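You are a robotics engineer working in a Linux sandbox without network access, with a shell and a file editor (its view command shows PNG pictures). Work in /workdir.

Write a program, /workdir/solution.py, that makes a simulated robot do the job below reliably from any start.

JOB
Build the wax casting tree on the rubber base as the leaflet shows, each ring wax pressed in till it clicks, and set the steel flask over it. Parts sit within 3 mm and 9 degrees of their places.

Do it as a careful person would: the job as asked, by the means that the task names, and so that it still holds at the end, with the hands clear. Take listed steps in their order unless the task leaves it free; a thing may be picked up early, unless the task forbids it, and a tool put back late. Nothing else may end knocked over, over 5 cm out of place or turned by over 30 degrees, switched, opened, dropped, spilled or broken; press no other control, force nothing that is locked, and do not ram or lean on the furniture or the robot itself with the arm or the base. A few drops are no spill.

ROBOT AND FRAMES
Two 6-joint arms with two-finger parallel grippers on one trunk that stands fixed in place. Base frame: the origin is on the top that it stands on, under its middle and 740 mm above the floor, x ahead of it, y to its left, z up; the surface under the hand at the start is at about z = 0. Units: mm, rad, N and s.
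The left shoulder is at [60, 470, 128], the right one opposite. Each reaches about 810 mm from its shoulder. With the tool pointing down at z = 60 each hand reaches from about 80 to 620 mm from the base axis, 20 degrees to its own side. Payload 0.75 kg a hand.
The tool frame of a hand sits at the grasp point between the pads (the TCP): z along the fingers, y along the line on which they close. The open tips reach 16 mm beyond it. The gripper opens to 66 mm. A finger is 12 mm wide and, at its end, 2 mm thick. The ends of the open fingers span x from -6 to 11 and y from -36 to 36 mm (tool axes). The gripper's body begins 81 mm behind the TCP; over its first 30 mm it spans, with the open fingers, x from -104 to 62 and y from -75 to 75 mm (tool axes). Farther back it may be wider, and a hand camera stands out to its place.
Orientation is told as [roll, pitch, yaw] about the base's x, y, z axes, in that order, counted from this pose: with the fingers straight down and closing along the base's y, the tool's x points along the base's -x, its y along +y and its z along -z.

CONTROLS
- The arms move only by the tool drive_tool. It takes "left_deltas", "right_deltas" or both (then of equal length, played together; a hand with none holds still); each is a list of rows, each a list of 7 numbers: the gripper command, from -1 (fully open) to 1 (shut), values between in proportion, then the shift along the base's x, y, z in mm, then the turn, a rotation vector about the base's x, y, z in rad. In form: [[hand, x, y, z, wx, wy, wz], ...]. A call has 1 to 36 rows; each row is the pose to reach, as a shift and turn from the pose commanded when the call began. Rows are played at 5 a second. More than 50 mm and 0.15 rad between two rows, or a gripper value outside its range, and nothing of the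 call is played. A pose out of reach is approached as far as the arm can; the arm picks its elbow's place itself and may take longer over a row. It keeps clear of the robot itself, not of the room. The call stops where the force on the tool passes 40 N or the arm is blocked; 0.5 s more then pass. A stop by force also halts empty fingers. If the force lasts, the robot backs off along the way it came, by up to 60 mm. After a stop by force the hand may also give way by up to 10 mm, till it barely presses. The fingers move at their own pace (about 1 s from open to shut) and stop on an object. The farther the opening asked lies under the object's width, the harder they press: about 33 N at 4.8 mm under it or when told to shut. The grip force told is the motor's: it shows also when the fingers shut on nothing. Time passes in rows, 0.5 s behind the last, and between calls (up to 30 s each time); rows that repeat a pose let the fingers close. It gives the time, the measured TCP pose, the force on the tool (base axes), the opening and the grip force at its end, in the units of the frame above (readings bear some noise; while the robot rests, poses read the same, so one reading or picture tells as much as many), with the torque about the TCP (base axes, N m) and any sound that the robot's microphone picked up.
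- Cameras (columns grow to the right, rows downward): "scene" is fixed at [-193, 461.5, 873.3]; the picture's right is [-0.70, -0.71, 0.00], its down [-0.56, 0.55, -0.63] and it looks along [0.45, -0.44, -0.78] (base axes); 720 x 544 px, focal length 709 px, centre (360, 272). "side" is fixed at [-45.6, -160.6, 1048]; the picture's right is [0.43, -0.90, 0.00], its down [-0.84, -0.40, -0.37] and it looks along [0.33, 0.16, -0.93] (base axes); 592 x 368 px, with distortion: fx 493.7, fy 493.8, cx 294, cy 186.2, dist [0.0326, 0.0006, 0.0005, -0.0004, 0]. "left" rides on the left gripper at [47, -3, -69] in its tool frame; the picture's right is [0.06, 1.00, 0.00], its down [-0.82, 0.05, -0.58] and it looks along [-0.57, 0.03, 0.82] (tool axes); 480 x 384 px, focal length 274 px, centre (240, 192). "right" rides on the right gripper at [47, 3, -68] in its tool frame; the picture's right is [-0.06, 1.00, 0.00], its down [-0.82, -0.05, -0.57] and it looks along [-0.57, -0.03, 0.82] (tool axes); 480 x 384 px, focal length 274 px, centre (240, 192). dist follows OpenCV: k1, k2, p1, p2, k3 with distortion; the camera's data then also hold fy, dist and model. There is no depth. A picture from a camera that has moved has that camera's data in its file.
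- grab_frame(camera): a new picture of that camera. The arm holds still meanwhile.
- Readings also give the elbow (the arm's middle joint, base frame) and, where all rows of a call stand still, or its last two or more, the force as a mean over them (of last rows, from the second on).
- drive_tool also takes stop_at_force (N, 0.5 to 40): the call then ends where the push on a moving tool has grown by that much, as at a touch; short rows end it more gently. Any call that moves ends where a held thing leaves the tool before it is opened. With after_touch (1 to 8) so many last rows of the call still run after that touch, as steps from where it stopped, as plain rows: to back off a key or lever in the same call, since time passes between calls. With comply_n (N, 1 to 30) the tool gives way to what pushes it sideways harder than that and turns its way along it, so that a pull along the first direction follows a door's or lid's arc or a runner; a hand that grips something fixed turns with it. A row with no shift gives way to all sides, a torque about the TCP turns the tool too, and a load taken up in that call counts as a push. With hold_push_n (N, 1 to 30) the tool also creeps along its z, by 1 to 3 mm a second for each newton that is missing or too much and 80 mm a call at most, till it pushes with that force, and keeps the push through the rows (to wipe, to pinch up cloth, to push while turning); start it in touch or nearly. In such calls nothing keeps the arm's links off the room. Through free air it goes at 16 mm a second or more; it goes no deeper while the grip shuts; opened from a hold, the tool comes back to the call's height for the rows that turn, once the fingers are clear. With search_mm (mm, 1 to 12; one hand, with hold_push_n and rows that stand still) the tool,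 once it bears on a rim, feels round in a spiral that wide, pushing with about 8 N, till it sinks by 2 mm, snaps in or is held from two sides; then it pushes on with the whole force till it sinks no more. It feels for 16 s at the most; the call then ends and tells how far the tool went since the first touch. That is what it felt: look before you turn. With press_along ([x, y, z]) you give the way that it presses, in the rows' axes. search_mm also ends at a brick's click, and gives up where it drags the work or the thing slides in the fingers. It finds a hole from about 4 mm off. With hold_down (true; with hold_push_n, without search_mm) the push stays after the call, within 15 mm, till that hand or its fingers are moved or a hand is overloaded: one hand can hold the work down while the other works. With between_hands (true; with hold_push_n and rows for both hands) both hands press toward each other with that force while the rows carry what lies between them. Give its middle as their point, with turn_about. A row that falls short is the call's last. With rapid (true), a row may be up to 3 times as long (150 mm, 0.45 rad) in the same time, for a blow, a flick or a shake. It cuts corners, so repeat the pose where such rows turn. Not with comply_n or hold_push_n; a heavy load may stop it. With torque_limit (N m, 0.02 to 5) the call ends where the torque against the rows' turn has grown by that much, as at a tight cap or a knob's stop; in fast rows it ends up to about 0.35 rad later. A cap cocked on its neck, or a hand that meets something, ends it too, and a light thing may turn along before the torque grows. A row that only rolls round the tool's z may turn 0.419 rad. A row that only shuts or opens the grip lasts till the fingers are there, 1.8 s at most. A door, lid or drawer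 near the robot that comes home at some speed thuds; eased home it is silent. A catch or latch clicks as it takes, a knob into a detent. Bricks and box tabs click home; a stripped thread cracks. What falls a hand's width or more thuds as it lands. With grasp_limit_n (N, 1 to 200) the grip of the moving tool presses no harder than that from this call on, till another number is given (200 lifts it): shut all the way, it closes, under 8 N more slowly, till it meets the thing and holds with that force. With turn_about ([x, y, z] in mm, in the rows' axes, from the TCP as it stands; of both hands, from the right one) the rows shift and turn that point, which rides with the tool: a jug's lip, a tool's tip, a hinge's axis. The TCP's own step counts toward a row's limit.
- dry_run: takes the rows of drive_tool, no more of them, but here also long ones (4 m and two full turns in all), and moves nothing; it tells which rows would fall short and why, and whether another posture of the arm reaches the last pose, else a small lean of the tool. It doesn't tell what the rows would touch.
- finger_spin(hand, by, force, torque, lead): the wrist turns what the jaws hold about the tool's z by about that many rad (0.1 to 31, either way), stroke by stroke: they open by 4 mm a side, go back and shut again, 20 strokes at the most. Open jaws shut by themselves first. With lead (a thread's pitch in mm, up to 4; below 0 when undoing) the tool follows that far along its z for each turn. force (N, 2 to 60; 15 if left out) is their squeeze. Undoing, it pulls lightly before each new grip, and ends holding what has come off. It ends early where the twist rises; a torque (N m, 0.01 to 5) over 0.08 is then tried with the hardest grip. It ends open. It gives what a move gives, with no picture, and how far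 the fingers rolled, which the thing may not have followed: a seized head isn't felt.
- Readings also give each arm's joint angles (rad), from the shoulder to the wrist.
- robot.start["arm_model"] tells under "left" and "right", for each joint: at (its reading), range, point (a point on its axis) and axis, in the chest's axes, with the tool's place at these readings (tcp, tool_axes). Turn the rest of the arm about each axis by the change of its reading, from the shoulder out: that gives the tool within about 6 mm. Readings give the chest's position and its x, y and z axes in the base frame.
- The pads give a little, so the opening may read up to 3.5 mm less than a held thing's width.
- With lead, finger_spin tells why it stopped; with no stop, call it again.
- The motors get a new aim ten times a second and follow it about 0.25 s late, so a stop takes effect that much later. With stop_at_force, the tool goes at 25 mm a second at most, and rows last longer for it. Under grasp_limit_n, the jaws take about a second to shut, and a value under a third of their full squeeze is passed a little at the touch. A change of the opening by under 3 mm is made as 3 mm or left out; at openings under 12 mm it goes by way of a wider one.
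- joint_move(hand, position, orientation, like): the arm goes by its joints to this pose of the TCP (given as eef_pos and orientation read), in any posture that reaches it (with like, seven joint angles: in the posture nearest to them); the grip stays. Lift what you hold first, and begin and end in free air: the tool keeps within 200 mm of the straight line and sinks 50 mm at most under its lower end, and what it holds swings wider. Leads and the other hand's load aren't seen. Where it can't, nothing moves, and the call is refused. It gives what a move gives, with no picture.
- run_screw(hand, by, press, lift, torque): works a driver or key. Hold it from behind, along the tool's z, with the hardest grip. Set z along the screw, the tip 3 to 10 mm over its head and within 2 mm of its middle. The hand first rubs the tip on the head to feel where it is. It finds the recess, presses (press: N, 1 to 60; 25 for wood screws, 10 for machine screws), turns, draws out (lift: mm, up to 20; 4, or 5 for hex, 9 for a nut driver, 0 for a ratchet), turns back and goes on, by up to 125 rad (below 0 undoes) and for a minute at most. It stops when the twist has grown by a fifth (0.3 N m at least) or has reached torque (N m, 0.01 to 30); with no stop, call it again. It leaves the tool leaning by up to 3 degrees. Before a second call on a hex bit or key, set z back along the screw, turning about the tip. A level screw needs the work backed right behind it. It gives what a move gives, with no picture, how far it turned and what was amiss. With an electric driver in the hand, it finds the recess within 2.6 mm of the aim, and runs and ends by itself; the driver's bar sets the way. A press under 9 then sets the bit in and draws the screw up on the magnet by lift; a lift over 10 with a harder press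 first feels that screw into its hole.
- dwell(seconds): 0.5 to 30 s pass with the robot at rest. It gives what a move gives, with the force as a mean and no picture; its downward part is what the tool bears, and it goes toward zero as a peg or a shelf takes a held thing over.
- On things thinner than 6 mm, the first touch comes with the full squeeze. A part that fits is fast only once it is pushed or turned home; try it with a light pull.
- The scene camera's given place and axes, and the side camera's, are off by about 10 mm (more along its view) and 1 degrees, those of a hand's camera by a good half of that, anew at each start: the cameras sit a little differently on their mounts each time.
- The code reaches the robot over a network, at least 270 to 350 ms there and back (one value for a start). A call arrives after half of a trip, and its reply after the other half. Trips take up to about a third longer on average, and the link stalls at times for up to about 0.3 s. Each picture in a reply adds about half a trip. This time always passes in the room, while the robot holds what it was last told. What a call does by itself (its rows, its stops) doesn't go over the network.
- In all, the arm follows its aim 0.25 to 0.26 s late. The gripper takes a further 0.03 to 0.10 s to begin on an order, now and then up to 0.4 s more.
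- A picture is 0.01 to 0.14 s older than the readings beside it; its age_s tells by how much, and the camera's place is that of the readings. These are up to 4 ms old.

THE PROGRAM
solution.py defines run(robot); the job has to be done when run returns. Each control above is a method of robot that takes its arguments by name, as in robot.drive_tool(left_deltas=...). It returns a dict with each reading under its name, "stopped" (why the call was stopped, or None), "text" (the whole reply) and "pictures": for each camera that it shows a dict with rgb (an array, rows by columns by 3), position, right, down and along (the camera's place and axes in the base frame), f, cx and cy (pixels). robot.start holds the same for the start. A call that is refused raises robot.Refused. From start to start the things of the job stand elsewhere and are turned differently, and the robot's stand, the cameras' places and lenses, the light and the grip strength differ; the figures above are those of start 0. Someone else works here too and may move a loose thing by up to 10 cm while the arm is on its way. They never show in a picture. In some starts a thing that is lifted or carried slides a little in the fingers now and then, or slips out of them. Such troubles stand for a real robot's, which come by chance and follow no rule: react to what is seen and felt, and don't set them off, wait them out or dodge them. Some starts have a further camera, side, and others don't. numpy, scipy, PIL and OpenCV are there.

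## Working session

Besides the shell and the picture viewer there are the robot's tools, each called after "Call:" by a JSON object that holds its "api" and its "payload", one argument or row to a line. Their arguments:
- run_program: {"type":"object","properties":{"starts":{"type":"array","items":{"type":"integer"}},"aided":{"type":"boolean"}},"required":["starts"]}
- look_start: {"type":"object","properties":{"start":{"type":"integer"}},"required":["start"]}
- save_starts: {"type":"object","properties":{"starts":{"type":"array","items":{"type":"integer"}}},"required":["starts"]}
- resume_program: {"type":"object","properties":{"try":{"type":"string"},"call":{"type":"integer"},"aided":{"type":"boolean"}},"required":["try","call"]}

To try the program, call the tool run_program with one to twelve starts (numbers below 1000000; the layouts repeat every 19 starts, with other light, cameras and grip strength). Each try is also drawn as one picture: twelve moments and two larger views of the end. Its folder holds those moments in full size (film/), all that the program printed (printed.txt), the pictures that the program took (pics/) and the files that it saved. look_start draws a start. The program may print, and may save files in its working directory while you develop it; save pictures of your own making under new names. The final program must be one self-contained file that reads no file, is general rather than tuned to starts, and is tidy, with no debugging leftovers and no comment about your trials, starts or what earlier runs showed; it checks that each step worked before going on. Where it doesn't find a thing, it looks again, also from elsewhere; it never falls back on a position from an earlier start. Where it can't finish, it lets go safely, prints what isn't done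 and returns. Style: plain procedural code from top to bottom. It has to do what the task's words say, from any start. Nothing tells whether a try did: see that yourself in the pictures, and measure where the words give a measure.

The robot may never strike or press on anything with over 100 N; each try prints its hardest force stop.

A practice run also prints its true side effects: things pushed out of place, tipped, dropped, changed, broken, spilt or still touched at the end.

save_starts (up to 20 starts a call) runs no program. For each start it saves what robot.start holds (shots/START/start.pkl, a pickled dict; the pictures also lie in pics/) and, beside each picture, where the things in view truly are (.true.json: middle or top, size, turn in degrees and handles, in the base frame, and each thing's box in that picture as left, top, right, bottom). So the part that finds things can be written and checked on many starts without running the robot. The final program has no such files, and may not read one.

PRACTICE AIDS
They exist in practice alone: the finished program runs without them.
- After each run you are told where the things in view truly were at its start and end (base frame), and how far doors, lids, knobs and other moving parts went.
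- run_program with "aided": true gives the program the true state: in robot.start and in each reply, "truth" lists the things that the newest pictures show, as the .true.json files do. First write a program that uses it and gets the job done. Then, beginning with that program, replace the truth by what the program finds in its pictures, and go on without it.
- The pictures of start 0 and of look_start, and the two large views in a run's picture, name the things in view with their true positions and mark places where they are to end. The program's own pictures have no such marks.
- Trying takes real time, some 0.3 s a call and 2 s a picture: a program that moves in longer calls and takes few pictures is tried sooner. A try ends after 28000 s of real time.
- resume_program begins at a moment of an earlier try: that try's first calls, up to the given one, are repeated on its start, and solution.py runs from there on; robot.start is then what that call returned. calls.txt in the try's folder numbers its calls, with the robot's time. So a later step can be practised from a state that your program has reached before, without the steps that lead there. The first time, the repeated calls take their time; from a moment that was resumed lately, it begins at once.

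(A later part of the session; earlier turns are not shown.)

```bash
cd /workdir && cat src/p5.py src/p6.py
```

```text
# ---------------------------------------------------------------- keeping clear

# Gripper rail, camera, bracket and wrist in the hand's frame, as lowest and highest corner.
HAND_BOXES = np.array([[(-34, -75, -127), (26, 75, -96)], [(26, -25, -135), (59, 25, -79)],
                       [(-108, -30, -165), (-30, 30, -116)], [(-35, -40, -245), (35, 40, -127)]], float)


def other(arm):
    return world.arms[arm is world.arms[0]]


def cloud_of(things):
    return np.concatenate([apply(place(t), t.shape.cloud) for t in things])


def obstacles(arm):
    """Points on everything but what the arm holds, and on the other hand."""
    hand = np.concatenate([box(*corners.T.ravel())[::9, 0] for corners in HAND_BOXES])
    return np.r_[cloud_of(all_but(*world.astray, *load(arm)) + tree()), apply(other(arm).T, hand)]


def outside(margins):
    return norm(np.maximum(margins, 0)) + np.minimum(margins.max(-1), 0)


def elbow_room(arm, hand):
    """How far the upper arm and the wrist stay inside the table's edge, beyond which a wall may stand."""
    q = joints(arm, hand @ inv(TIPS)) - arm.errors[:6]
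    outward = max(arm.side * UPPER_ARM[2] * np.sin(q[1]) * np.sin(q[0]),
                  arm.side * (apply(hand, [-40, 0, -140]) - arm.shoulder)[1] + 30)
    return 90 - outward


def clearance(arm, hand, opening, points):
    """The room left around the fingers, and around the rest of the hand and the forearm."""
    origins = chain(arm, joints(arm, hand @ inv(TIPS)))[0]
    elbow, forearm = origins[2], origins[3] - origins[2]
    tall = points[points[:, 2] > origins[3, 2] - 110] - elbow
    body = norm(tall - np.outer(np.clip(tall @ forearm / FOREARM ** 2, 0, 1), forearm)).min(initial=99) - 45
    body = min(body, 10 + 4 * (elbow_room(arm, hand) - 10))
    local = apply(inv(hand), points)
    local = local[(abs(local - [-25, 0, -110]) < [125, 115, 160]).all(1)]
    for low, high in HAND_BOXES:
        body = min(body, outside(np.maximum(low - local, local - high)).min(initial=99),
                   hand[2, 3] + np.minimum(hand[2, :3] * low, hand[2, :3] * high).sum())
    x, y, z = local.T
    y = abs(y) - opening / 2
    x0, x1, y0, y1 = (np.interp(-z, [-s[4] for s in FINGER], [s[k] for s in FINGER]) for k in range(4))
    margins = np.c_[np.maximum(x0 - x, x - x1), np.maximum(y0 - y, y - y1), np.maximum(z, -96 - z)]
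    return outside(margins).min(initial=99), body


def raised(arm, hand, height, inward=0.):
    """The pose at another height, moved toward or away from the shoulder as far as the arm needs."""
    toward = np.r_[arm.shoulder[:2] - hand[:2, 3], 0]
    poses = [shift(*toward / norm(toward) * (inward + d) + (height - hand[2, 3]) * UP) @ hand
             for d in sorted(range(-160, 130, 5), key=abs)]
    return next((T for T in poses if joint_room(arm, T) > -.02 and elbow_room(arm, T) > 13), poses[0])


def route_room(arm, poses, points, near):
    """The room for the hand and its load, step by step on the way through these poses."""
    carried = apply(inv(arm.T), cloud_of(load(arm)))[::5] if load(arm) else np.zeros((1, 3))
    rooms = []
    for q in subdivide(np.array([joints_for(arm, T) for T in poses]), .09):
        hand = true_hand(arm, chain(arm, np.clip(q, JOINT_LOW, JOINT_HIGH))[2])
        cargo = apply(hand, carried)
        rooms.append(min(25, cargo[:, 2].min(), near.query(cargo, distance_upper_bound=25)[0].min(),
                         *clearance(arm, hand, arm.opening, points)))
        if rooms[-1] < min(rooms[0], 0):
            break
    return rooms


def climb(arm, hand, height):
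    return [hand] + [raised(arm, hand, z) for z in np.linspace(hand[2, 3], max(height, hand[2, 3]), 4)[1:]]


def travel(arm, goal):
    """Goes up, across as low as is safe, and down to the goal."""
    points, lowest = obstacles(arm), max(min(arm.T[2, 3], goal[2, 3]), 55)
    near, routes, safe = cKDTree(points), [], lowest
    if apart(arm.T, goal) > 80:  # high enough for loose things, wherever someone may have put them
        line = np.linspace(arm.T[:2, 3], goal[:2, 3])
        hanging = arm.T[2, 3] - cloud_of(load(arm))[:, 2].min() if load(arm) else 0
        safe = max([lowest] + [cloud_of([t])[:, 2].max() + hanging + 20 for t in world.things
                               if t.rest and norm(line - t.T[:2, 3]).min() < t.shape.radius + 170])
    heights = [*np.arange(safe, 330, 30), *np.arange(safe - 20, lowest, -30)]
    for inward, height in [(d, h) for d in (0, 60, -60, 140) for h in heights]:
        up, down = climb(arm, arm.T, height), climb(arm, goal, height)
        across = [up[-1], *[raised(arm, T, T[2, 3], inward) for T in (up[-1], down[-1]) if inward], down[-1]]
        room = min(route_room(arm, across, points, near))
        for rooms in [route_room(arm, leg, points, near) for leg in (up, down) if room > 0]:
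            if min(rooms) < min(rooms[0] - 3, 8):
                room = min(room, *rooms)
        routes.append((room, up + across + down[::-1]))
        if room > 21:
            break
    room, poses = max(routes, key=first)
    if room < 2:
        raise NoWay('there is no clear way for the arm')
    pin_aim(arm)
    poses = [T for T, before in zip(poses[1:-1], poses) if norm(diff(T, before)) > .01] + [goal]
    move(arm, [aim_for(arm, T) for T in poses], 30 if load(arm) else 42)


def steer(arm, goal, step=6., free=True):
    """Moves the hand straight to the goal, leading each joint by the lag that it has in that direction."""
    way = diff(goal, arm.T)
    count = int(max(norm(way[:3]) / step, norm(way[3:]) / .06)) + 1
    path = np.array([joints_for(arm, nudge(arm.T, way * k / count)) for k in range(count + 1)])
    if abs(np.diff(path, axis=0)).max() > .5:
        raise Trouble('the arm cannot follow a straight line there')
    rising = .5 + np.clip((path[-1] - path[0]) / .003, -.5, .5)
    share = np.array([1 - rising, rising])
    move(arm, np.r_[path, path[-1:]] - (share * lags(arm, path[-1])).sum(0))
    if free and arm.force[2] < PRESSING:
        arm.lag += .35 * share * np.clip(joints(arm, arm.read) - path[-1], -.02, .02)


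def settle_at(arm, goal, tolerance=1., tries=3, **how):
    for _ in range(tries):
        steer(arm, goal, **how)
        if norm(diff(arm.T, goal) * [1, 1, .6, 30, 30, 30]) < tolerance or arm.force[2] > PRESSING:
            break


def park(arm):
    if norm(arm.T[:3, 3] - view_pose(arm, *PARKED)[:3, 3]) > 40:
        travel(arm, view_pose(arm, *PARKED))


def visit(arm, goal):
    park(other(arm))
    travel(arm, goal)


# ---------------------------------------------------------------- planning

TILTS = (0, .25, -.25, .5, -.5)
ROUND = np.arange(12) * PI / 6
RINGS = ('blue', 'green', 'purple')
# The turns after which each kind of thing is the same as before.
SYMMETRIES = dict(rod=QUARTERS, runner=QUARTERS, flask=[turn(z=a) for a in ROUND],
                  spacer=[turn(z=a) @ flip for a in ROUND for flip in (shift(), shift(z=34) @ turn(x=PI))],
                  **{kind: QUARTERS[::2] for kind in RINGS})
SOCKETS = [(0, BRANCH), (BRANCH, 0), (-BRANCH, 0), (0, -BRANCH)]  # from the back to the front


def fan(point, yaws, tilts, width, depth=0., cost=0.):
    """Grasps about a point of a thing: the hand's pose in the thing's frame, the width, and a price."""
    return [Record(T=point @ turn(z=yaw) @ turn(y=tilt) @ DOWN @ shift(z=depth), width=width, cost=cost)
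            for yaw in yaws for tilt in tilts]


def grasps(kind):
    """What lies flat is taken at half a right angle, so that the opposite lean stands it up."""
    square, across, steep = ROUND[::3], ROUND[3::6], (1.25, PI / 2, 1.9)
    if kind == 'rod':
        return (fan(shift(z=33), square, TILTS, 8.) + fan(shift(z=33), square, [.785], 8., -1)
                + fan(shift(z=38), square, steep, 8., 1.5))
    if kind == 'runner':
        found = [g for tilt in TILTS for g in fan(shift(z=2.2 + 5 * abs(tilt)), square + PI / 4, [tilt], 23.4)]
        for socket in [quarter @ shift(BRANCH, 0, 6) for quarter in QUARTERS]:
            found += fan(socket, ROUND[[0, 1, 5, 6, 7, 11]], TILTS + (.8, -.8), 10.2, 2.5, 14)
            found += fan(socket @ turn(x=PI), (0, PI), (.95, -.95), 10.2, 1, 14)
            found += fan(socket @ turn(x=PI), (0, PI), (0, .5, -.5, 1.5, -1.5, 2, -2), 10.2, 2.5, 40)
        return found
    if kind == 'spacer':
        return [g for end in SYMMETRIES[kind][:2] for z in (20, 26)
                for g in fan(end @ shift(z=z), ROUND, TILTS + (.785,), 17.8, 3, (z - 20) / 3)
                ] + fan(shift(z=17), ROUND, [PI / 2], 17.8, 6)
    if kind == 'flask':
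        return [g for bearing in ROUND for g in fan(turn(z=bearing) @ shift(0, 43.7, 102), (0, PI), TILTS, 2.7)]
    found = fan(shift(z=-3.7), across, TILTS, 21.3, 1) + fan(shift(z=-3.7), across, (.65, .785), 21.3, 0, 2)
    found += fan(shift(z=-3), across, [.95], 21.3, .6, 2)
    for roll in (0, .4, -.4):
        price = 2 + 5 * abs(roll)
        found += fan(turn(y=roll) @ shift(z=3), across, [2.15], 21.3, .6, price)
        found += fan(turn(y=roll + PI) @ shift(z=-3.7), across, [.785], 21.3, 0, price)
        for side in (roll, roll + PI):
            found += fan(turn(y=side), across, steep, 21.3, 1.4, price)
            found += fan(turn(y=side) @ shift(x=9.2), across, [PI / 2], 4.8, 1.8, price + 12)
    height, width = dict(blue=(3.5, 7.2), green=(2, 9.8), purple=(5, 14))[kind]
    return found + fan(shift(z=height), (0, PI), TILTS, width)


def odd_grasps(kind):
    """More ways to take a fallen ring, at any roll that is clear of stem and head: across it, by wall or by faces."""
    found, angles = [], np.arange(24) * PI / 12
    for roll in angles:
        spin = turn(y=roll)
        if abs(spin[2, 0]) < (.9 if kind == 'blue' else .6):
            found += fan(spin, [PI / 2], angles, 21.3, 2, 10 + 6 * abs(spin[2, 0]))
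        if -.8 < spin[2, 0] < (2 if kind == 'blue' else .4):
            found += fan(spin @ shift(x=9.2), ROUND[3::6], angles[abs(np.sin(angles)) > .7], 4.8, 1.8, 20)
        if kind == 'blue' or spin[2, 2] < .3:
            found += fan(spin @ shift(z=3.5), (0, PI), [0], 7.2, 0, 10)
    return found


def stem_hidden(thing, T, camera):
    """The shares of a plain ring's stem, the only sign of its roll, that its band and the rod hide from a camera."""
    if thing.kind != 'blue':
        return np.zeros(2)
    sight = cKDTree(np.linspace(apply(T, -STEM_TIP * UP), camera[:3, 3], 120))
    band, rod = apply(T, thing.shape.centres[thing.shape.centres[:, 2] > -10]), cloud_of([part('rod', 'red')])
    return np.clip([1 - sight.query(band)[0].min() / 3, 2 - sight.query(rod)[0].min() / 3], 0, 1)


def pose_cost(arm, hand, opening, points, rise, slack=0.):
    """How awkward a pose of the hand is; infinite where it is out of reach or would touch something."""
    lean = np.arccos(np.clip(-hand[2, 2], -1, 1))
    if lean > 1 + .15 * slack or hand[2, 3] + slack < abs(hand[2, :2]) @ [4.9, opening / 2]:
        return np.inf
    room = min(joint_room(arm, hand), joint_room(arm, shift(z=rise) @ hand)) + .04 * slack
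    if room < .03 or elbow_room(arm, shift(z=rise) @ hand) < 8 - 6 * slack:
        return np.inf
    by_fingers, by_body = np.add(clearance(arm, hand, opening, points), [2.3 * slack, 6 * slack])
    if by_fingers < .8 or by_body < 10:
        return np.inf
    stretch = max(0, .85 - joints(arm, hand @ inv(TIPS))[2])
    return .4 / room + 25 * stretch + 16 / (by_fingers + 1) + 40 / by_body + 5 * lean - hand[2, 0] + 8 * abs(hand[2, 1])


def cost_of(way):
    return way.cost


def surroundings(spot, *ignored):
    """Points on the things around a spot, thinned out with distance."""
    points = cloud_of(all_but(*ignored))
    return np.r_[points[norm(points[:, :2] - spot) < 70], points[::7]]


def options(thing, poses, margin, rise, slack=0., fallen=False):
    """The ways in which an arm can hold a thing at one of the poses, the least awkward first."""
    points, found = surroundings(poses[0][:2, 3], thing), []
    for grasp in grasps(thing.kind) + (odd_grasps(thing.kind) if fallen else []):
        for arm in world.arms:
            cost, k = min((pose_cost(arm, T @ grasp.T, grasp.width + margin, points, rise, slack), k)
                          for k, T in enumerate(poses))
            if cost < np.inf:
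                found.append(Record(cost=cost + grasp.cost, arm=arm, grasp=grasp, thing=thing, goal=poses[k],
                                    opening=grasp.width + margin, entry=UP, exit=UP, rest=None))
    return sorted(found, key=cost_of)


def ways_to_take(thing, slack):
    """The options for picking a thing up, each with the sides from which the hand comes and to which it leaves."""
    def free(way, side, opening):
        return all(pose_cost(way.arm, shift(*s * side) @ thing.T @ way.grasp.T, opening, points, 0, slack) < np.inf
                   for s in ((8, 20, 35) if thing.rest else (4, 9, 15, 24, 35)))

    points, body, found = surroundings(thing.T[:2, 3], thing), cloud_of([thing]), []
    fallen = thing.kind in RINGS and (not thing.rest or thing.rest == 'lying' and slack)
    ways = options(thing, [thing.T], 12 - 4 * slack, 35, slack, fallen)
    for way in ways:
        way.cost += 7 * sum(norm(diff(T, way.grasp.T) * [1, 1, 1, 15, 15, 15]) < 8 for T in thing.tried[bool(thing.rest):])
    ways.sort(key=cost_of)
    if thing.rest:
        return [way for way in ways if free(way, UP, way.opening)]
    near = cKDTree(points)
    exits = sorted(((sum(near.query(body + s * side)[0].min() < 2.5 for s in range(8, 60, 4)) + 1 - side[2], side)
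                    for side in np.r_[[UP], .6 * circle(12) + .8 * UP, .8 * circle(12) + .6 * UP]), key=first)
    for way in ways[:40]:
        way.entry = -(thing.T @ way.grasp.T)[:3, 2]
        snags, way.exit = next((row for row in exits[:12] if free(way, row[1], way.grasp.width)), (np.inf, UP))
        way.cost = 3 * way.cost + 8 * snags + 30 * (1 - way.entry[2])
        if way.cost < np.inf and free(way, way.entry, way.opening):
            found.append(way)
    return sorted(found, key=cost_of)


def swivel_cost(ring, angle):
    """The price of putting a ring in turned, to be set square later. Amid the green ones there is little room for it."""
    return 25 * min(abs(angle), PI if ring.kind == 'purple' else .25)


def ways_to_mount(thing, seat, rise, slack):
    found = []
    for swivel in (0, .15, -.15, PI / 2) if slack and thing.kind in RINGS else [0]:
        for way in options(thing, [seat @ turn(z=swivel) @ S for S in SYMMETRIES[thing.kind]], 0, rise, slack):
            camera = way.goal @ way.grasp.T @ way.arm.camera
            way.cost += swivel_cost(thing, swivel) + stem_hidden(thing, way.goal, camera) @ [20, 25]
            if way.grasp.cost < 10:
                found.append(way)
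    return sorted(found, key=cost_of)


def free_spots(thing, *ends):
    """Spots of the table with room for a thing, those nearest to the given poses first."""
    spots = grid(20, 480, -400, 400, 20)
    room = cKDTree(cloud_of(all_but(thing))[:, :2]).query(spots)[0] - min(thing.shape.radius, 46)
    detour = sum(norm(spots - T[:2, 3]) ** 2 for T in ends) ** .5 + 4 * np.maximum(45 - room, 0)
    if thing.kind == 'flask':  # tall, and so kept away from the work
        work = cKDTree([t.T[:2, 3] for t in all_but(thing) if t.rest] + [world.base.T[:2, 3]])
        detour += 4 * np.maximum(240 - work.query(spots)[0], 0)
    return spots[room > 16][np.argsort(detour[room > 16])]


def good_rests(kind):
    """The ways to leave a thing on the table, as (name, pose) with each of its like sides up."""
    found = {}
    for rest, (lie, _) in RESTS[kind].items():
        if rest == ('lying' if kind in RINGS + ('rod',) else 'upright'):
            found.update({tuple((lie @ S)[2].round(2)): (rest, lie @ S) for S in SYMMETRIES[kind]})
    return list(found.values())


def best_way(ways, T, points):
    """Of these ways to hold a thing, the one that suits the pose T best, with the cost of both."""
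    return min(((w.cost + pose_cost(w.arm, T @ w.grasp.T, w.grasp.width + 12, points, 35), w) for w in ways), key=first)


def plan_relay(takes, mounts):
    """Where to set a thing down so that it can be taken again, by either arm, in a way that mounts it."""
    thing, plans = takes[0].thing, []
    reach = 560 + 44 * (thing.kind == 'flask')
    for rest, lie in good_rests(thing.kind):
        now, later = ([w for w in ways if (lie @ w.grasp.T)[2, 2] < -.54][:30] for ways in (takes, mounts))
        spots = [spot for spot in free_spots(thing, thing.T, world.base.T)
                 if all(any(norm(spot - w.arm.shoulder[:2]) < reach for w in ways) for ways in (now, later))]
        for spot in spots[:12] + spots[12:200:8]:
            points = surroundings(spot, thing)
            for T in [on_table(*spot, yaw) @ lie for yaw in ROUND]:
                price = best_way(later, T, points)[0]
                if price < min(map(cost_of, plans), default=np.inf):
                    cost, way = best_way(now, T, points)
                    plans.append(amended(way, cost=cost + price, goal=T, rest=rest))
    return plans


def plan_move(things, seat, rise):
    """The best next move for one of these things: to the seat, to a resting pose, or else just into the open."""
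    plans = [Record(cost=np.inf)]
    for slack in (0, .5, 1):
        choices = [(ways_to_take(thing, slack), ways_to_mount(thing, seat, rise, slack)) for thing in things]
        for takes, mounts in choices:
            for take in takes:
                take.cost += 30 * slack
                plans += [amended(take, cost=take.cost + way.cost, goal=seat) for way in mounts
                          if way.arm is take.arm and np.array_equal(way.grasp.T, take.grasp.T)]
                if take.thing.rest in (None, 'inverted'):
                    plans.append(amended(take, cost=take.cost + 40, goal=None))
        for takes, mounts in choices:
            if takes and mounts and min(map(cost_of, plans)) > takes[0].cost + mounts[0].cost + 16:
                plans += plan_relay(takes, mounts)
        if min(map(cost_of, plans)) < 50 + 30 * slack:
            break
    return min(plans, key=cost_of)


def plan_step(things, seat, rise):
    """The best next move toward mounting one of these things; that may be to set the flask out of the way."""
    plan, flask = plan_move(things, seat, rise), part('flask', 'steel')
    if plan.cost > 50 and things[0] is not flask:
        world.things = all_but(flask)
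        in_the_way = plan_move(things, seat, rise).cost < plan.cost - 20
        world.things.append(flask)
        for way in ways_to_take(flask, .5)[:1] if in_the_way else []:
            return amended(way, goal=None)
    if plan.cost == np.inf:
        raise Trouble(f'neither arm can bring the {title(things[0])} to its place')
    return plan


def plan_twist(ring, goal):
    """How to turn a mounted ring toward the goal: the way to hold it, its like side, and the angle that remains."""
    points = surroundings(goal[:2, 3], ring)
    for slack, share in ((.5, 1), (1, 1), (.5, .6), (1, .6), (1, .3)):
        found = []
        for way in options(ring, [place(ring)], 10, 35, slack):
            for S in SYMMETRIES[ring.kind]:
                twist = diff(goal @ S, place(ring))
                hands = [nudge(place(ring), twist * s) @ way.grasp.T for s in (0, share / 2, share)]
                if abs(twist[5]) < 2.1 and np.ptp([joints_for(way.arm, hand) for hand in hands], axis=0).max() < 2.4:
                    cost = max(pose_cost(way.arm, hand, way.opening - 5, points, 35, slack) for hand in hands)
                    if cost < np.inf:
                        found.append((way.cost + cost + abs(twist[5]), way, S, (1 - share) * twist[5]))
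        if found:
            return min(found, key=first)[1:]
    raise Trouble(f'neither arm can straighten the {title(ring)}')


def choose_front():
    """Turns the base's frame by quarters till a leaning hand comes at the tree most easily from its -y side."""
    def cost(arm, T):
        return min(pose_cost(arm, T @ shift(z=90) @ turn(z=-PI / 2) @ turn(y=.85) @ DOWN, 22, points, 20), 99)

    def effort(T):
        greens = min(sum(cost(arm, T @ shift(*socket)) for socket in SOCKETS)
                     + .005 * sum(norm(t.T[:3, 3] - arm.shoulder) for t in loose('green', 'green'))
                     for arm in world.arms)
        return greens + min(cost(arm, T @ Q) for arm in world.arms for Q in QUARTERS[1::2])

    base, points = world.base, surroundings(world.base.T[:2, 3], *tree())
    base.T = min((base.T @ Q for Q in QUARTERS), key=effort)
```

```bash
cd /workdir && cat src/p7.py; cat src/dev.py src/drop.py src/full.py build.py
```

```text
# ---------------------------------------------------------------- watching

def free_sight(pic):
    """The part of a picture that the fingers and their load leave free."""
    hiding = fingers(pic) + [(t.shape, pic.hand @ inv(pic.arm.T) @ place(t), t.colour) for t in load(pic.arm)]
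    return cv2.erode((render(pic, hiding) == 0).astype(np.uint8), np.ones((5, 5)), borderValue=0)


def find_opening(pic, frames, edge, spread):
    """Near these frames, the pose at which an edge is darkest inside and brightest outside, with that contrast."""
    spots = [shift(*spot) for spot in grid(-spread, spread, -spread, spread, .25)]
    poses = (np.array(frames)[:, None] @ spots).reshape(-1, 4, 4)
    sides = [project(pic, edge * (1 + d / norm(edge).min()) @ poses[:, :3, :3].swapaxes(1, 2) + poses[:, None, :3, 3])
             for d in (-.55, .55)]
    shown = np.minimum(*[sample(free_sight(pic), pixels, cv2.INTER_NEAREST) for pixels in sides])
    inner, outer = (sample(pic.rgb[..., 0].astype(np.float32), pixels) for pixels in sides)
    merit = (np.tanh(3 * (outer - inner) / (outer + inner + 10)) * shown).mean(1)
    best = poses[merit.argmax()]
    near = (merit > .9 * merit.max()) & (abs(poses - best).max((1, 2)) < 1) & (poses[:, :3, 0] @ best[:3, 0] > .9)
    if not near.any():
        return best, 0.
    offset = np.average([diff(T, best) for T in poses[near]], 0, merit[near] - .9 * merit.max())
    return nudge(best, offset), merit.max()


def find_hole(pic):
    """Turns the base's frame till its square hole lies on the dark square in the picture; tells whether that shows."""
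    base, side = world.base, np.c_[np.full(9, 4.3), np.linspace(-3.6, 3.6, 9), np.zeros(9)]
    frames = [base.T @ shift(z=22) @ turn(z=yaw) for yaw in np.radians(np.arange(-55, 56))]
    hole, contrast = find_opening(pic, frames, np.concatenate([apply(Q, side) for Q in QUARTERS]), 1.5)
    log('hole', f'{contrast:.2f}', diff(hole, frames[55]) * DEG, np.degrees(yaw_of(hole)) % 90)
    if contrast > .3:
        base.T = base.T @ turn(z=(yaw_of(inv(base.T) @ hole) + PI / 4) % (PI / 2) - PI / 4)
    return contrast > .3


def find_socket(pic, frame, spread):
    return find_opening(pic, [frame], 2.1 * circle(24), spread)


def refit_rod(pic, rod):
    """The mounted rod leans in its hole; the dark socket in its top shows which way."""
    if any(t.kind in RINGS for t in load(rod)):
        return True
    plumb = place(rod.owner) @ rod.seat
    top, contrast = find_socket(pic, plumb @ shift(z=76), 4.5)
    x, y, _ = apply(inv(plumb), top[:3, 3]) / 76
    log('refit rod', f'{contrast:.2f}', np.r_[x, y] * 76)
    if contrast > .5:
        rod.T = rod.seat @ turn(-y, x)
    return contrast > .5


def cover(pic, thing):
    """The share of a thing's visible pixels that have its colour."""
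    drawn = render(pic, [(thing.shape, place(thing), thing.colour)] + neighbours(pic, [thing])) == 1
    return (pic.masks[thing.colour][drawn] > .3).sum() / max(drawn.sum(), 100) if thing.colour in pic.masks else 0


def play_of(thing):
    """The larger moves that a mounted thing can make: a runner tips toward a socket, and a loose ring swivels."""
    if thing.kind == 'runner':
        return [Q @ shift(10 + 8 * a) @ turn(y=a) @ shift(-10) @ inv(Q) for Q in QUARTERS for a in (.1, .2)]
    return [turn(z=a) for a in np.arange(-1.4, 1.5, .4) if thing.kind in RINGS and thing.clicks < 1]


def refit(pic, thing, slide=0):
    """Updates a resting or mounted thing from a picture; tells whether it shows there, or None if it is hidden."""
    swivel = 1e-4 if thing.kind in ('base', 'flask', 'spacer') and thing.rest != 'lying' else .1
    reaches = (20, 14, 10, 6, 4, 2) if slide and thing.kind == 'flask' else (8, 6, 4, 2)
    if thing.rest:
        rock = dict(purple=(.01, .14), rod=(.03, .03)).get(thing.kind, (.01, .01))
        anchor = settled(thing) if slide else pose(settled(thing)[:3, :3], thing.T[:3, 3])
        prior = trust([*((6, 6, 1.5) if slide else (2, 2, .8)), *rock, swivel], upright(anchor))
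    elif thing.owner is None:
        anchor, prior = thing.T, trust([2, 2, 1, .05, .05, .05])
    elif thing.kind == 'rod':
        return refit_rod(pic, thing)
    else:
        play = .7 if thing.kind == 'spacer' else 2
        anchor = place(thing.owner) @ thing.seat @ turn(z=yaw_of(thing.T))
        prior = trust([play, play, play / 2, .05, .05, swivel])
    if slide and thing is world.base and load(thing):  # the tree shows better than the base under it
        result = fit(pic, [thing], prior, 0, (3, 2), anchor, fit(pic, tree(), prior, slide, reaches, anchor).T)
    else:
        result = max((fit(pic, [thing], prior, s, reaches, anchor) for s in {slide, 0}), key=lambda r: r.score)
    if thing.owner and result.score < .9:
        rivals = [fit(pic, [thing], prior, slide, reaches, anchor @ T, anchor @ T) for T in play_of(thing)]
        result = max([result] + [r for r in rivals if r.score > result.score + .05], key=lambda r: r.score)
    log('refit', thing.kind, f'{result.score:.2f} {result.length:.0f}', diff(result.T, place(thing)) * DEG, diff(result.T, anchor)[2:] * DEG[2:])
    if result.length * norm(result.T[:3, 3] - pic.T[:3, 3]) / pic.f < min(1.6 * thing.shape.radius, 55):
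        return None
    if result.score < .55:
        return bool(cover(pic, thing) > .8)
    put(thing, result.T, thing.owner)
    return True


def mismatch(pic, thing, T):
    """The pixels that belie a pose of a thing, against its own: its colour beside it, and other colours within it."""
    items, coloured = [(thing.shape, T, thing.colour)] + neighbours(pic, [thing]), pic.masks[thing.colour] > .5
    labels, blobs = render(pic, items), cv2.connectedComponents(grow(coloured, 5))[1]
    alike = np.array([False] + [colour == thing.colour for _, _, colour in items])[labels]
    beside = coloured & (grow(alike, 5) == 0) & np.isin(blobs, blobs[labels == 1])
    within = ~coloured & (pic.luma > 45) & (grow(labels != 1, 5) == 0)
    return (beside.sum() + within.sum()) / ((labels == 1).sum() + 100)


def refit_held(pic, thing):
    """Updates where a thing sits between the fingers, even if it has slid; tells whether it shows there."""
    def judged(result):
        result.wrong = mismatch(pic, thing, result.T) if ring else 0.
        result.merit = result.score * (result.length > 60) - 2 * result.wrong - .1 * norm(diff(result.T, before)[3:])
        return result

    before, ring = place(thing), thing.kind in RINGS
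    roll = np.r_[0, 0, 0, before[:3, 1]] * .15 * (ring and stem_hidden(thing, before, pic.T).max() < .7)
    firm, slack = (np.linalg.inv(np.linalg.inv(trust(play, pic.hand, before)) + np.outer(roll, roll))
                   for play in ([1.5, .4, 1, .04, .06, .04], [7, 1, 5, .15, .3, .15]))
    result = judged(fit(pic, [thing], firm, 0, (8, 5, 3, 2), pic.hand @ thing.gripped))
    moved = diff(result.T, pic.hand @ thing.gripped)
    strained = moved @ firm @ moved > 6
    if strained or result.score < .72 or result.wrong > .02:
        starts = [before @ turn(y=a) for a in (np.arange(-1.2, 1.3, .3) if ring else [0])]
        slid = max((judged(fit(pic, [thing], slack, slide, (18, 14, 10, 8, 5, 3, 2)[0 if slide else 3:], T, T))
                    for slide in (0, 40) for T in starts), key=lambda r: r.merit)
        plain = not ring or slid.wrong < .8 * result.wrong - .012
        log('slid?', f'{result.score:.2f} {result.wrong:.3f} > {slid.score:.2f} {slid.wrong:.3f} {moved @ firm @ moved:.1f}')
        if slid.length > 60 and slid.score > result.score + (-.03 if strained else .08 if plain else .25):
            log('SLID', diff(inv(pic.hand) @ slid.T, thing.gripped) * DEG)
            result, thing.gripped = slid, inv(pic.hand) @ slid.T
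    log('held', thing.kind, f'{result.score:.2f} {result.length:.0f} {result.wrong:.3f}', diff(inv(pic.hand) @ result.T, thing.gripped) * DEG)
    if result.score < .45 or result.length < 60:
        return result.length < 60 or cover(pic, thing) > .5
    put(thing, result.T, pic.arm)
    if roll.any():
        thing.gripped = thing.gripped @ turn(y=diff(inv(thing.gripped) @ thing.T, shift())[4])
    return True


def mark_astray(*things):
    world.astray += [t for t in things if not any(t is u for u in world.astray)]


def lineage(thing):
    return lineage(thing.owner) + [thing] if hasattr(thing, 'kind') else []


def watch(arm, thing=None, slide=0):
    """Looks at what the hand holds, and at a thing with all that it is mounted on."""
    pic, rod = look(arm), part('rod', 'red')
    if rod.owner is world.base and any(t.kind == 'runner' for t in lineage(thing)):
        refit_rod(pic, rod)
    for held in load(arm):
        if not refit_held(pic, held):
            raise Trouble(f'the {title(held)} does not show in the fingers')
    unseen = [t for t in lineage(thing) if refit(pic, t, slide if t.owner is None else slide // 3) is False]
    if unseen and unseen[-1] is thing:
        mark_astray(*unseen)
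        raise Trouble(f'the {title(thing)} does not show where it was')
    return pic


def find_tree_turn(pic):
    """After the base was moved: the turn at which the parts on it fit the picture best."""
    base, found = world.base, []
    for T in [base.T @ turn(z=yaw) for yaw in np.arange(-PI / 2, PI / 2, .1)]:
        base.T = T
        result = fit(pic, load(base), trust([2, 2, 1, .02, .02, .05]))
        found.append((result.score, T @ turn(z=diff(result.T, place(load(base)[0]))[5])))
    base.T = max(found, key=first)[1]


# ---------------------------------------------------------------- searching

def come_to_rest(thing):
    """Names the way in which a loose thing rests; one that is propped on something gets no name."""
    heights, thing.rest = cloud_of([thing])[:, 2], None
    for rest, (lie, _) in RESTS[thing.kind].items():
        T = min((thing.T @ S for S in SYMMETRIES[thing.kind]), key=lambda T: norm(T[2, :3] - lie[2, :3]).round(3))
        guess, resting = new_thing(thing.kind, thing.colour, T, rest), apply(lie, thing.shape.cloud)[:, 2]
        if (norm(T[2, :3] - lie[2, :3]) < .8 and abs(np.ptp(heights) - np.ptp(resting)) < 3.4
                and abs(heights.mean() - resting.mean()) < 3.5
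                and (rest != 'racked' or holder_of(guess)) and apart(T, world.base.T) > 52):
            thing.T, thing.rest = settled(guess), rest
            return


def pictures_from(views):
    """Takes a picture from each of the poses to which there is a clear way, noting how the tree stands in it."""
    for arm, view in views:
        try:
            visit(arm, view)
        except NoWay:
            continue
        if not load(arm) and arm.opening < 60:
            set_opening(arm, 66)
        pic = look(arm)
        pic.shown = [t for t in tree() if apart(view, world.base.T) < 170 and refit(pic, t, 6 if t.owner else 25)]
        yield pic


def check_surroundings(T):
    """Looks whether the loose things around a pose still lie where they did, as one may have been put in the way."""
    unseen = [t for t in world.things if t.rest not in (None, 'racked') and apart(t.T, T) < 140 + 1.5 * t.shape.radius]
    views = [(arm, view_pose(arm, *view)) for arm in world.arms for view in VIEWS]
    limit = sorted(apart(view, T) for _, view in views)[7]
    for pic in pictures_from([(arm, view) for arm, view in views if apart(view, T) < limit]):
        unseen = [t for t in unseen if not refit(pic, t, 12)]
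        if not unseen:
            break
    mark_astray(*unseen)


def views_around(point, count, hiding=()):
    """Poses from which one hand sees a point from near by, past these things, and from sides as different as can be."""
    arm, views = min(world.arms, key=lambda a: norm(a.shoulder - point) + .1 * norm(a.T[:3, 3] - point)), []
    points = surroundings(point[:2], *load(arm))
    for grasp in fan(shift(*point), ROUND, (0, .35, -.7), 0):
        for distance in (60, 90, 120, 150):
            hand = grasp.T @ shift(z=-distance)
            if hand[2, 3] > 75 and joint_room(arm, hand) > .05 and min(clearance(arm, hand, 66, points)) > 22:
                views.append((hand, apply(hand, arm.camera[:3, 3]) - point))
                break
    if hiding:
        near = cKDTree(cloud_of(hiding))
        gaps = [near.query(point + np.linspace(.1 * sight, sight))[0].min() for _, sight in views]
        views = [view for view, gap in zip(views, gaps) if gap >= min(12, np.median(gaps))]
    chosen = sorted(views, key=lambda view: norm(diff(view[0], arm.T)[3:]))[:1]
    while 0 < len(chosen) < count:
        chosen.append(min(views, key=lambda v: max(v[1] @ c[1] / norm(c[1]) for c in chosen) / norm(v[1])))
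    return [(arm, hand) for hand, _ in chosen]


def stray_pixels(pic, thing):
    """Where a picture shows a thing's colour and no other known thing accounts for it."""
    known = all_but(thing, *world.astray)
    labels = render(pic, [(t.shape, place(t), t.colour) for t in known])
    alike = np.isin(labels, [k + 1 for k, t in enumerate(known) if t.colour == thing.colour or t.kind == 'leaflet'])
    stray = (pic.masks[thing.colour] > .5) & (grow(alike, 7) == 0)
    return cv2.morphologyEx(stray.astype(np.uint8), cv2.MORPH_OPEN, np.ones((2, 2)))


def fit_views(pics, thing):
    """Fits a thing's whole pose to several pictures; tells how well it explains them."""
    prior = trust([6, 6, 6, .25, .25, .25])
    for reaches in ((7, 5), (4, 3), (2,)):
        fits = [fit(pic, [thing], prior, 0, reaches) for pic in pics]
        pull = sum((f.info + prior / 9) @ diff(f.T, thing.T) for f in fits)
        thing.T = nudge(thing.T, np.linalg.solve(sum(f.info + prior / 9 for f in fits), pull))
    drawn = np.array([render(pic, [(thing.shape, thing.T, thing.colour)] + neighbours(pic, [thing])) == 1
                      for pic in pics])
    right = (drawn & [pic.masks[thing.colour] > .5 for pic in pics]).sum()
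    overlap = right / ((drawn | [pic.stray for pic in pics]).sum() + 1)
    return (overlap + sum(f.score * f.length for f in fits) / (sum(f.length for f in fits) + 20)) / 2


def make_out(pics, thing, point):
    """The pose, however it is turned, in which a thing near the point explains the pictures; or None."""
    shape = thing.shape
    for margin in (45, 12):
        rays = []
        for pic in pics:
            middle, distance = project(pic, point), norm(point - pic.T[:3, 3])
            near = norm(np.indices(pic.luma.shape).T.swapaxes(0, 1) - middle[::-1]) * distance / pic.f
            pic.stray = (pic.unexplained > 0) & (near < shape.radius + margin)
            if pic.stray.sum() > 40:
                way = ray(pic, np.argwhere(pic.stray).mean(0)[::-1])
                rays.append((pic, (np.eye(3) - np.outer(way, way) / (way @ way)) * pic.stray.sum() * distance ** 2))
        if len(rays) < 2:
            return None
        point = np.linalg.lstsq(sum(A for _, A in rays), sum(A @ pic.T[:3, 3] for pic, A in rays), rcond=None)[0]
    random = np.random.default_rng(0)
    area = norm(np.cross(shape.quads[:, 2] - shape.quads[:, 0], shape.quads[:, 3] - shape.quads[:, 1]))
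    body = random.choice(shape.centres, 110, p=area / area.sum())
    turns, misfit = Rotation.random(2500, random).as_matrix(), 0
    for pic, _ in rays:
        pixels = project(pic, (body - body.mean(0)) @ turns.swapaxes(1, 2) + point).astype(np.float32)
        seen = random.choice(np.argwhere(pic.stray)[:, ::-1], 40).astype(np.float32)
        gap = cv2.distanceTransform((pic.masks[thing.colour] < .5).astype(np.uint8), cv2.DIST_L2, 3)
        misfit += np.minimum(sample(gap, pixels), 5).mean(1) + np.mean([norm(pixels - s).min(1) for s in seen], 0)
    guesses = []
    for R in turns[np.argsort(misfit)[[*range(12), *range(12, 60, 4)]]]:
        thing.T = pose(R, point - R @ body.mean(0))
        guesses.append((fit_views(pics, thing), thing.T))
    thing.T = max(guesses, key=first)[1]
    merit = fit_views(pics, thing)
    log('make_out', thing.kind, point, f'{merit:.2f}', np.sort([g[0] for g in guesses])[::-3], thing.T[:3, 3], thing.T[2, :3])
    return thing.T if merit > .55 else None


def tell_ends_apart(pics, thing):
    """Only their dark sockets tell which way round a rod or a runner lies."""
    def proof(T):
        return max([np.mean([find_socket(pic, T @ shift(*socket, top), 1.5)[1] for socket in sockets])
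                    for pic in pics if apply(inv(T), pic.T[:3, 3])[2] > top + 24] or [.2])

    top, sockets = (76, [(0, 0)]) if thing.kind == 'rod' else (12, SOCKETS)
    thing.T = max((thing.T, thing.T @ shift(z=top) @ turn(x=PI)), key=proof)


def inspect(thing, point):
    """Looks at a spot from all sides; if the thing lies there, notes how, and tells so."""
    pics, before = [], thing.T
    for pic in pictures_from(views_around(point, 4, load(world.base))):
        pic.unexplained = stray_pixels(pic, thing)
        pics.append(pic)
    if make_out(pics, thing, point) is None:
        thing.T = before
        return False
    if thing.kind in ('rod', 'runner'):
        tell_ends_apart(pics, thing)
    come_to_rest(thing)
    for S in SYMMETRIES[thing.kind] if thing.host else []:
        error = inv(place(thing.host) @ thing.seat) @ thing.T @ S
        if norm(error[:3, 3]) < 4 and error[2, 2] > .98:
            put(thing, thing.T @ S, thing.host)
            break
    log('FOUND', thing.kind, thing.rest, thing.owner is not None, place(thing)[:3, 3], place(thing)[2, :3])
    return True


def recognise_again(pics, thing):
    """Takes over the pose of such a thing if the newest picture shows one that rests free; tells whether it does."""
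    world.things = all_but(thing)
    if thing.kind == 'flask':
        found = [find_flask(pics[-4:], grid(-40, 600, -520, 520, 5))] if len(pics) > 2 else []
    else:
        near = cKDTree(cloud_of(all_but(*world.astray))[:, :2])
        found = [t for t in detect(pics[-1], thing.colour) if t.kind == 'base' or t.merit > .78
                 and t.rest != 'racked' and near.query(cloud_of([t])[:, :2])[0].min() > 6]
    world.things.append(thing)
    found = [t for t in found if t and t.kind == thing.kind]
    if found:
        match = min(found, key=lambda t: apart(t.T, thing.T))
        keep_turn = turn(z=yaw_of(thing.T) - yaw_of(match.T)) if thing.kind == 'base' else shift()
        thing.T, thing.rest = settled(match) @ keep_turn, match.rest
    return bool(found)


def stray_spots(pic, thing):
    """The spots at which a picture shows enough of a thing's colour to be worth a closer look."""
    stray, spots = stray_pixels(pic, thing), []
    count, blobs, _, centres = cv2.connectedComponentsWithStats(grow(stray, 7))
    for k in range(1, count):
        line = [ground(pic, centres[k], z) for z in (15, 45, 75, 100)]
        spot = next((p for p in line if load(world.base) and norm(p[:2] - world.base.T[:2, 3]) < 50), line[0])
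        area = stray[blobs == k].sum() * (norm(spot - pic.T[:3, 3]) / pic.f) ** 2
        if area > .2 * thing.shape.radius ** 2 and -100 < spot[0] < 620 and abs(spot[1]) < 560:
            spots.append(spot)
    return spots


def search(thing):
    """Finds a thing again that is not where it was thought to be: first near by, then all over the table."""
    last, small = apply(place(thing), thing.shape.middle), thing.kind not in ('base', 'flask')
    if thing.owner:
        if any(t is thing for pic in pictures_from(views_around(last, 3)) for t in pic.shown):
            return
        put(thing, place(thing), None)
        mark_astray(*[t for t in load(thing) if t.clicks < 1])
    if small and not thing.rest and apart(thing.T, world.base.T) < 60:
        if thing.host and inspect(thing, last) or inspect(thing, np.r_[last[:2], 15]):
            return
    arm = min(world.arms, key=lambda a: norm(a.T[:2, 3] - last[:2]))
    x, y, _ = last - arm.shoulder
    views = [(arm, view_pose(arm, aside - arm.side * np.arctan2(y, x), np.clip(np.hypot(x, y) + out, 220, 490),
                             180, swivel, .1, 0))
             for aside, out, swivel in ((0, 30, 0), (-.15, -30, 1), (.15, -30, -1), (0, -70, 0))]
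    views += [(a, view_pose(a, *view) @ turn(z=swivel))
              for swivel in (.3, -.3) for a in (arm, other(arm)) for view in VIEWS]
    pics, inspected = [], []
    for pic in pictures_from(views):
        pics = pics[-3:] + [pic]
        if thing.kind not in ('rod', 'runner') and recognise_again(pics, thing):
            if thing is world.base and load(thing):
                find_tree_turn(pic)
            log('FOUND', thing.kind, thing.rest, thing.T[:3, 3])
            return
        for spot in stray_spots(pic, thing) if small else []:
            if sum(norm(spot - s) < 40 for s in inspected) < 2:
                inspected.append(spot)
                if inspect(thing, spot):
                    return
    raise Trouble(f'the {title(thing)} is nowhere to be seen')


import pickle as _pk, time as _tm, os as _os, sys as _sys, glob as _gl
np.set_printoptions(precision=2,suppress=True,linewidth=220)
_sys.path.insert(0,'/workdir');DEG=np.r_[1,1,1,57.3,57.3,57.3]
class _Dev:
    def __init__(s,robot,n=0):
        s.r=robot;s.n=n;s.Refused=robot.Refused;s.start=robot.start;s.truth={};s.t0=_tm.time();s.time=0
        s.f=open('log.txt','w',buffering=1);s.c=open('replies.txt','w',buffering=1);s.note(robot.start)
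    def note(s,rep):
        for t in rep.get('truth') or []: s.truth.setdefault(t['name'],[])
        if rep.get('truth'): s.last_truth=rep['truth']
    def __getattr__(s,name):
        fn=getattr(s.r,name)
        def call(**kw):
            s.n+=1;rep=fn(**kw);s.note(rep);s.time=rep.get('time',s.time)
            if name!='grab_frame':
                h=kw.get('hand') or ('left' if 'left_deltas' in kw else 'right')
                skip=('left_','right_','left joints','right joints','chest','time','pictures','text','truth','stops so')
                extra={k:v for k,v in rep.items() if not k.startswith(skip) and v}
                opt={k:(len(v) if 'deltas' in k else v) for k,v in kw.items() if k not in('position','orientation','like','hand')}
                s.c.write(f"#{s.n} t{rep.get('time')} {name[:5]} {opt} {rep.get(h+'_eef_pos')} F{rep.get(h+'_ft_force')} o{rep.get(h+'_opening')} g{rep.get(h+'_finger_force')} {extra or ''}\n")
            return rep
        return call
def log(*a):
    if world.robot is not None and isinstance(world.robot,_Dev): print(f'#{world.robot.n}',*a,file=world.robot.f)
    else: print(*a)
def _strip():
    for t in world.things: t.shape=None
    s=_pk.dumps({k:v for k,v in vars(world).items() if k!='robot'})
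    for t in world.things: t.shape=SHAPES[t.kind]
    return s
def _unstrip(s):
    vars(world).update(_pk.loads(s))
    if not isinstance(world.astray,list): world.astray=[]
    for t in world.things: t.shape=SHAPES[t.kind];vars(t).setdefault('seat',None);vars(t).setdefault('clicks',int(vars(t).get('clicked',0)));vars(t).setdefault('presses',0);vars(t).setdefault('host',None);vars(t).setdefault('tried',[])
    for a in world.arms: vars(a).setdefault('lag',USUAL_LAG.copy());a.owner=None
def checkpoint(tag=''):
    open(f'ck_{world.robot.n}.pkl','wb').write(_strip());log('CHECKPOINT',tag,f'real {_tm.time()-world.robot.t0:.0f}s sim {world.robot.time:.0f}s')
def resume(robot,folder,n):
    _unstrip(open(f'/workdir/runs/{folder}/ck_{n}.pkl','rb').read());sp=part('spacer','red')
    if sp.owner is not None and sp.owner is world.base: sp.owner=part('rod','red');sp.T=sp.seat=shift(z=28)
    world.robot=_Dev(robot,n)
_look=look
def look(arm):
    pic=_look(arm);pic.n=world.robot.n
    _os.makedirs('v',exist_ok=True)
    _pk.dump((arm.name,{k:v for k,v in vars(pic).items() if k not in('arm','luma','chroma','masks','rgb')},cv2.imencode('.png',pic.rgb)[1],_strip(),getattr(world.robot,'__dict__',{}).get('last_truth')),open(f'v/{pic.n}.pkl','wb'))
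    return pic
def load_pic(folder,n):
    name,d,png,w,truth=_pk.load(open(f'/workdir/runs/{folder}/v/{n}.pkl','rb'));_unstrip(w)
    return develop(Record(arm=[a for a in world.arms if a.name==name][0],rgb=cv2.imdecode(png,1),truth=truth,**d))
def find(kind,colour=None): return [t for t in world.things if t.kind==kind and colour in(None,t.colour) and t.owner is None]
def tru(word):
    return [(t['centre'],t.get('yaw'),t.get('tilt')) for t in world.robot.last_truth if word in t['name']]

_K=int(_os.getcwd().split('start')[-1])
_todo={96:['blue4s','purple1r'],98:['blue3s','green4s'],99:['rod1r','orange1s','spacer1r'],100:['orange1r','blue1r','green2s'],101:['rod1s','blue2s','purple1s'],
       102:['spacer1s','green3s'],104:['yellow1s','green1r'],105:['green1s','yellow1r','flask1r']}[_K]
_rng=np.random.default_rng(_K);_ins=insert
def insert(arm,thing,parent,seat):
    n=sum(t.colour==thing.colour and t.kind==thing.kind for t in tree())+1
    for mode in 'sr':
        key=f'{thing.colour if thing.kind=="runner" else thing.kind}{n}{mode}'
        if key in _todo:
            _todo.remove(key);log('TESTDROP',key)
            if mode=='s':
                seat=fit_seat(arm,thing,parent,seat,40);a=_rng.uniform(0,6.3)
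                visit(arm,shift(6*np.cos(a),6*np.sin(a),30)@mouth(thing.kind,parent,seat)[1]@inv(thing.T));lift(arm,-18)
            else: lift(arm,0 if thing.kind=='flask' else 60)
            set_opening(arm,thing.width+8);lift(arm,30);set_opening(arm,0,grasp_limit_n=200)
            raise Trouble('test drop')
    _ins(arm,thing,parent,seat)
_ck=checkpoint
class _Stop(Exception): pass
def checkpoint(tag=''):
    _ck(tag)
    if world.robot.n>1200: raise _Stop
_run2=run
def run(robot):
    try: _run2(robot)
    except _Stop: print('cut')
_run=run
def run(robot):
    _run(_Dev(robot))
import sys,glob
s=''.join(open(f).read() for f in sorted(glob.glob('/workdir/src/p*.py'))).rstrip()+'\n'
open('/workdir/sol.py','w').write(s)
for extra in sys.argv[1:]: s+='\n\n'+open(f'/workdir/src/{extra}.py').read()
open('/workdir/solution.py','w').write(s)
```

```bash
cd /workdir; cat t47.py; echo ------; cat t35.py; echo -----; cat dv.py; cat t36.py; cat pe.sh; cat res.py src/resume.py
```

```text
from dv import *
ims=[]
for f,kind in (('046_start111','purple'),('045_start101','purple'),('045_start100','green'),('045_start96','blue')):
    n=[int(l.split()[0][1:]) for l in open(f'runs/{f}/log.txt') if 'FOUND '+kind in l][-1 if '96' not in f else 0]
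    m=min(int(x.split('_')[-1][:-4]) for x in glob.glob(f'runs/{f}/ck_*') if int(x.split('_')[-1][:-4])>=n)
    pics=[load_pic(f,k) for k in picnums(f) if n-8<k<=n][-4:]
    if '96' in f: load_pic(f,[k for k in picnums(f) if k>n][0])
    else: ck(f,m)
    t=[t for t in loose(kind,kind) if not t.rest][0];print(f,n,m,apply(inv(world.base.T),t.T[:3,3]),world.base.T[:2,3])
    for p in pics:
        r=min(int(42*p.f/norm(t.T[:3,3]-p.T[:3,3])),190)
        ims.append(cv2.resize(overlay(p,[t],150/r,(t.T[:3,3],r)),(300,300)))
mont(ims,'pics/m.png',4)
------
from t34 import *
for f,n,k in CASES:
    ck(f,n);ts=[t for t in world.things if t.kind==k and t.owner is None][-1:];t=ts[0];t0=time.time()
    if k=='rod': come_to_rest(t)
    o=[]
    for sl in (0,.5,1):
        W=ways_to_take(t,sl);W.sort(key=lambda w:w.cost)
        o.append(f'{len(W)}'+(' w%.0f c%.0f lean%.1f side%.1f ex%.1f room%.1f'%(W[0].grasp.width,W[0].cost,np.arccos(-(t.T@W[0].grasp.T)[2,2]),(t.T@W[0].grasp.T)[2,1],W[0].exit[2],clearance(W[0].arm,t.T@W[0].grasp.T,W[0].opening,surroundings(t.T[:2,3],t))[0]) if W else ''))
    print(f,t.rest,' | '.join(o),f'{time.time()-t0:.0f}s',flush=True)
-----
exec(open('/workdir/sol.py').read()+open('/workdir/src/dev.py').read())
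from mont import mont
import glob,sys,time
def picnums(folder): return sorted(int(f.split('/')[-1][:-4]) for f in glob.glob(f'/workdir/runs/{folder}/v/*.pkl'))
def overlay(pic,things=None,scale=1,crop=None):
    im=cv2.resize(pic.rgb,None,fx=scale,fy=scale,interpolation=cv2.INTER_CUBIC)
    items=[(t.shape,place(t),t.colour) for t in (things if things is not None else world.things)]+fingers(pic)
    lab=render(pic,items)
    for k in range(len(items)):
        P,n,l=outline(pic,items,k,lab)
        if len(P):
            for u in ((project(pic,P)+.5)*scale-.5).round().astype(int): im[u[1]:u[1]+1+(scale>2),u[0]:u[0]+1+(scale>2)]=(255,0,255) if items[k][2] not in('purple','red','orange') else (0,255,255)
    if crop is not None:
        c,r=crop;u=project(pic,np.array(c,float)) if len(c)==3 else np.array(c)
        x,y=(np.clip(u,r,[480-r,384-r])*scale).astype(int);r=int(r*scale);im=im[y-r:y+r,x-r:x+r].copy()
    cv2.putText(im,str(getattr(pic,'n','')),(3,14),0,.5,(255,255,0),1)
    return im
import pickle; unstrip=_unstrip
def misses(pic,thing,reach=2):
    items=[(thing.shape,place(thing),thing.colour)]+neighbours(pic,[thing])
    P,n,l=outline(pic,items,0,render(pic,items))
    if not len(P): return np.zeros((0,3)),np.zeros(0),np.zeros(0)
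    u=project(pic,P);e,ok=find_edges(pic,thing.colour,u,n,reach)
    return apply(inv(place(thing)),P)[ok],((e-u)*n).sum(1)[ok],(apply(inv(pic.T),P)[:,2]/pic.f)[ok]
def ck(run,n):
    f=sorted(glob.glob(f'/workdir/runs/*{run}*'))[-1];unstrip(open(f'{f}/ck_{n}.pkl','rb').read())
from dv import *
import builtins,dis,types
# undefined global names
def codes(c):
    yield c
    for k in c.co_consts:
        if isinstance(k,types.CodeType): yield from codes(k)
src=open(sys.argv[1] if sys.argv[1:] else 'sol.py').read()
used={i.argval for c in codes(compile(src,'s','exec')) for i in dis.get_instructions(c) if i.opname in('LOAD_GLOBAL','LOAD_NAME')}
G={};exec(src,G)
print('undefined',[u for u in used if u not in G and not hasattr(builtins,u)]);print('unused',[g for g in G if g not in used])
# pe.sh run from to : compact pecks
./lg.sh $1 $2 $3 all | grep -E "PECK|PLAN|SETB|SLID$|gripped|FOUND" | python3 -c "
import sys,re
o=''
for l in sys.stdin:
    w=l.replace('[',' ').replace(']',' ').split()
    if w[1]=='PECK' and 'tip' in w: o+=('\n'+w[0] if w[4]=='3.4' and float(w[3])<1.3 else '')+' |%s,%s: %.0f %.0f z%.1f %s'%(w[3],w[4],float(w[6]),float(w[7]),float(w[8]),w[9])+(' L'+w[11] if int(w[11])>4 else '')
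    elif w[1]=='PECK': o+='\n'+w[0]+' '+w[2][:3]+' '+' '.join('%.1f'%float(x) for x in w[3:8])
    else: o+='\n'+l.strip().replace(' [0. 0. 1.]','')
print(o)"
# res.py folder n [stop after k checkpoints] : builds a solution that resumes from a checkpoint
import sys,glob,os
f=sorted(glob.glob(f'/workdir/runs/*{sys.argv[1]}*'))[-1].split('/')[-1];n=int(sys.argv[2]);k=int(sys.argv[3]) if len(sys.argv)>3 else 10**6
open('/workdir/src/resume.py','w').write(f'''
class _Stop(Exception): pass
_ck=checkpoint
def checkpoint(tag=''):
    _ck(tag)
    if world.robot.n>={n}+{k}: raise _Stop
_rec=recover;_first=[1]
def recover():
    if _first and not {bool(os.environ.get('REC'))}: return _first.pop()
    if not {bool(os.environ.get('REC') or os.environ.get('GO'))}: raise _Stop
    _rec()
new_arm=lambda name,start:[a for a in world.arms if a.name==name][0]
_run=run
def run(robot):
    resume(robot,{f!r},{n})
    try: _run(world.robot)
    except _Stop: pass
''')
os.system('python3 build.py dev resume');print(f,n)

class _Stop(Exception): pass
_ck=checkpoint
def checkpoint(tag=''):
    _ck(tag)
    if world.robot.n>=538+1000000: raise _Stop
def survey(): pass
def recover(): raise _Stop
_run=run
def run(robot):
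    resume(robot,'028_start0',538)
    try: _run(world.robot)
    except _Stop: pass
```

```bash
cd /workdir && for s in 118 119 122 123 124 126 130 131 132 136; do echo "== $s"; grep -h SETBACK runs/048_start$s/log.txt | cut -c1-140; done
```

```text
== 118
#603 SETBACK the purple ring does not show where it was 
#614 SETBACK the purple ring does not show where it was 
#622 SETBACK the purple ring does not show where it was 
== 119
#247 SETBACK a blue ring did not click 
#537 SETBACK a green ring did not click 
== 122
#80 SETBACK the orange runner does not show where it was 
== 123
== 124
#322 SETBACK the yellow runner does not show where it was 
== 126
#248 SETBACK a blue ring did not click 
== 130
#193 SETBACK the fingers did not get around the blue ring 
== 131
#55 SETBACK the red rod does not show where it was 
== 132
#431 SETBACK the green ring does not show where it was 
== 136
#79 SETBACK the orange runner does not show where it was 
```

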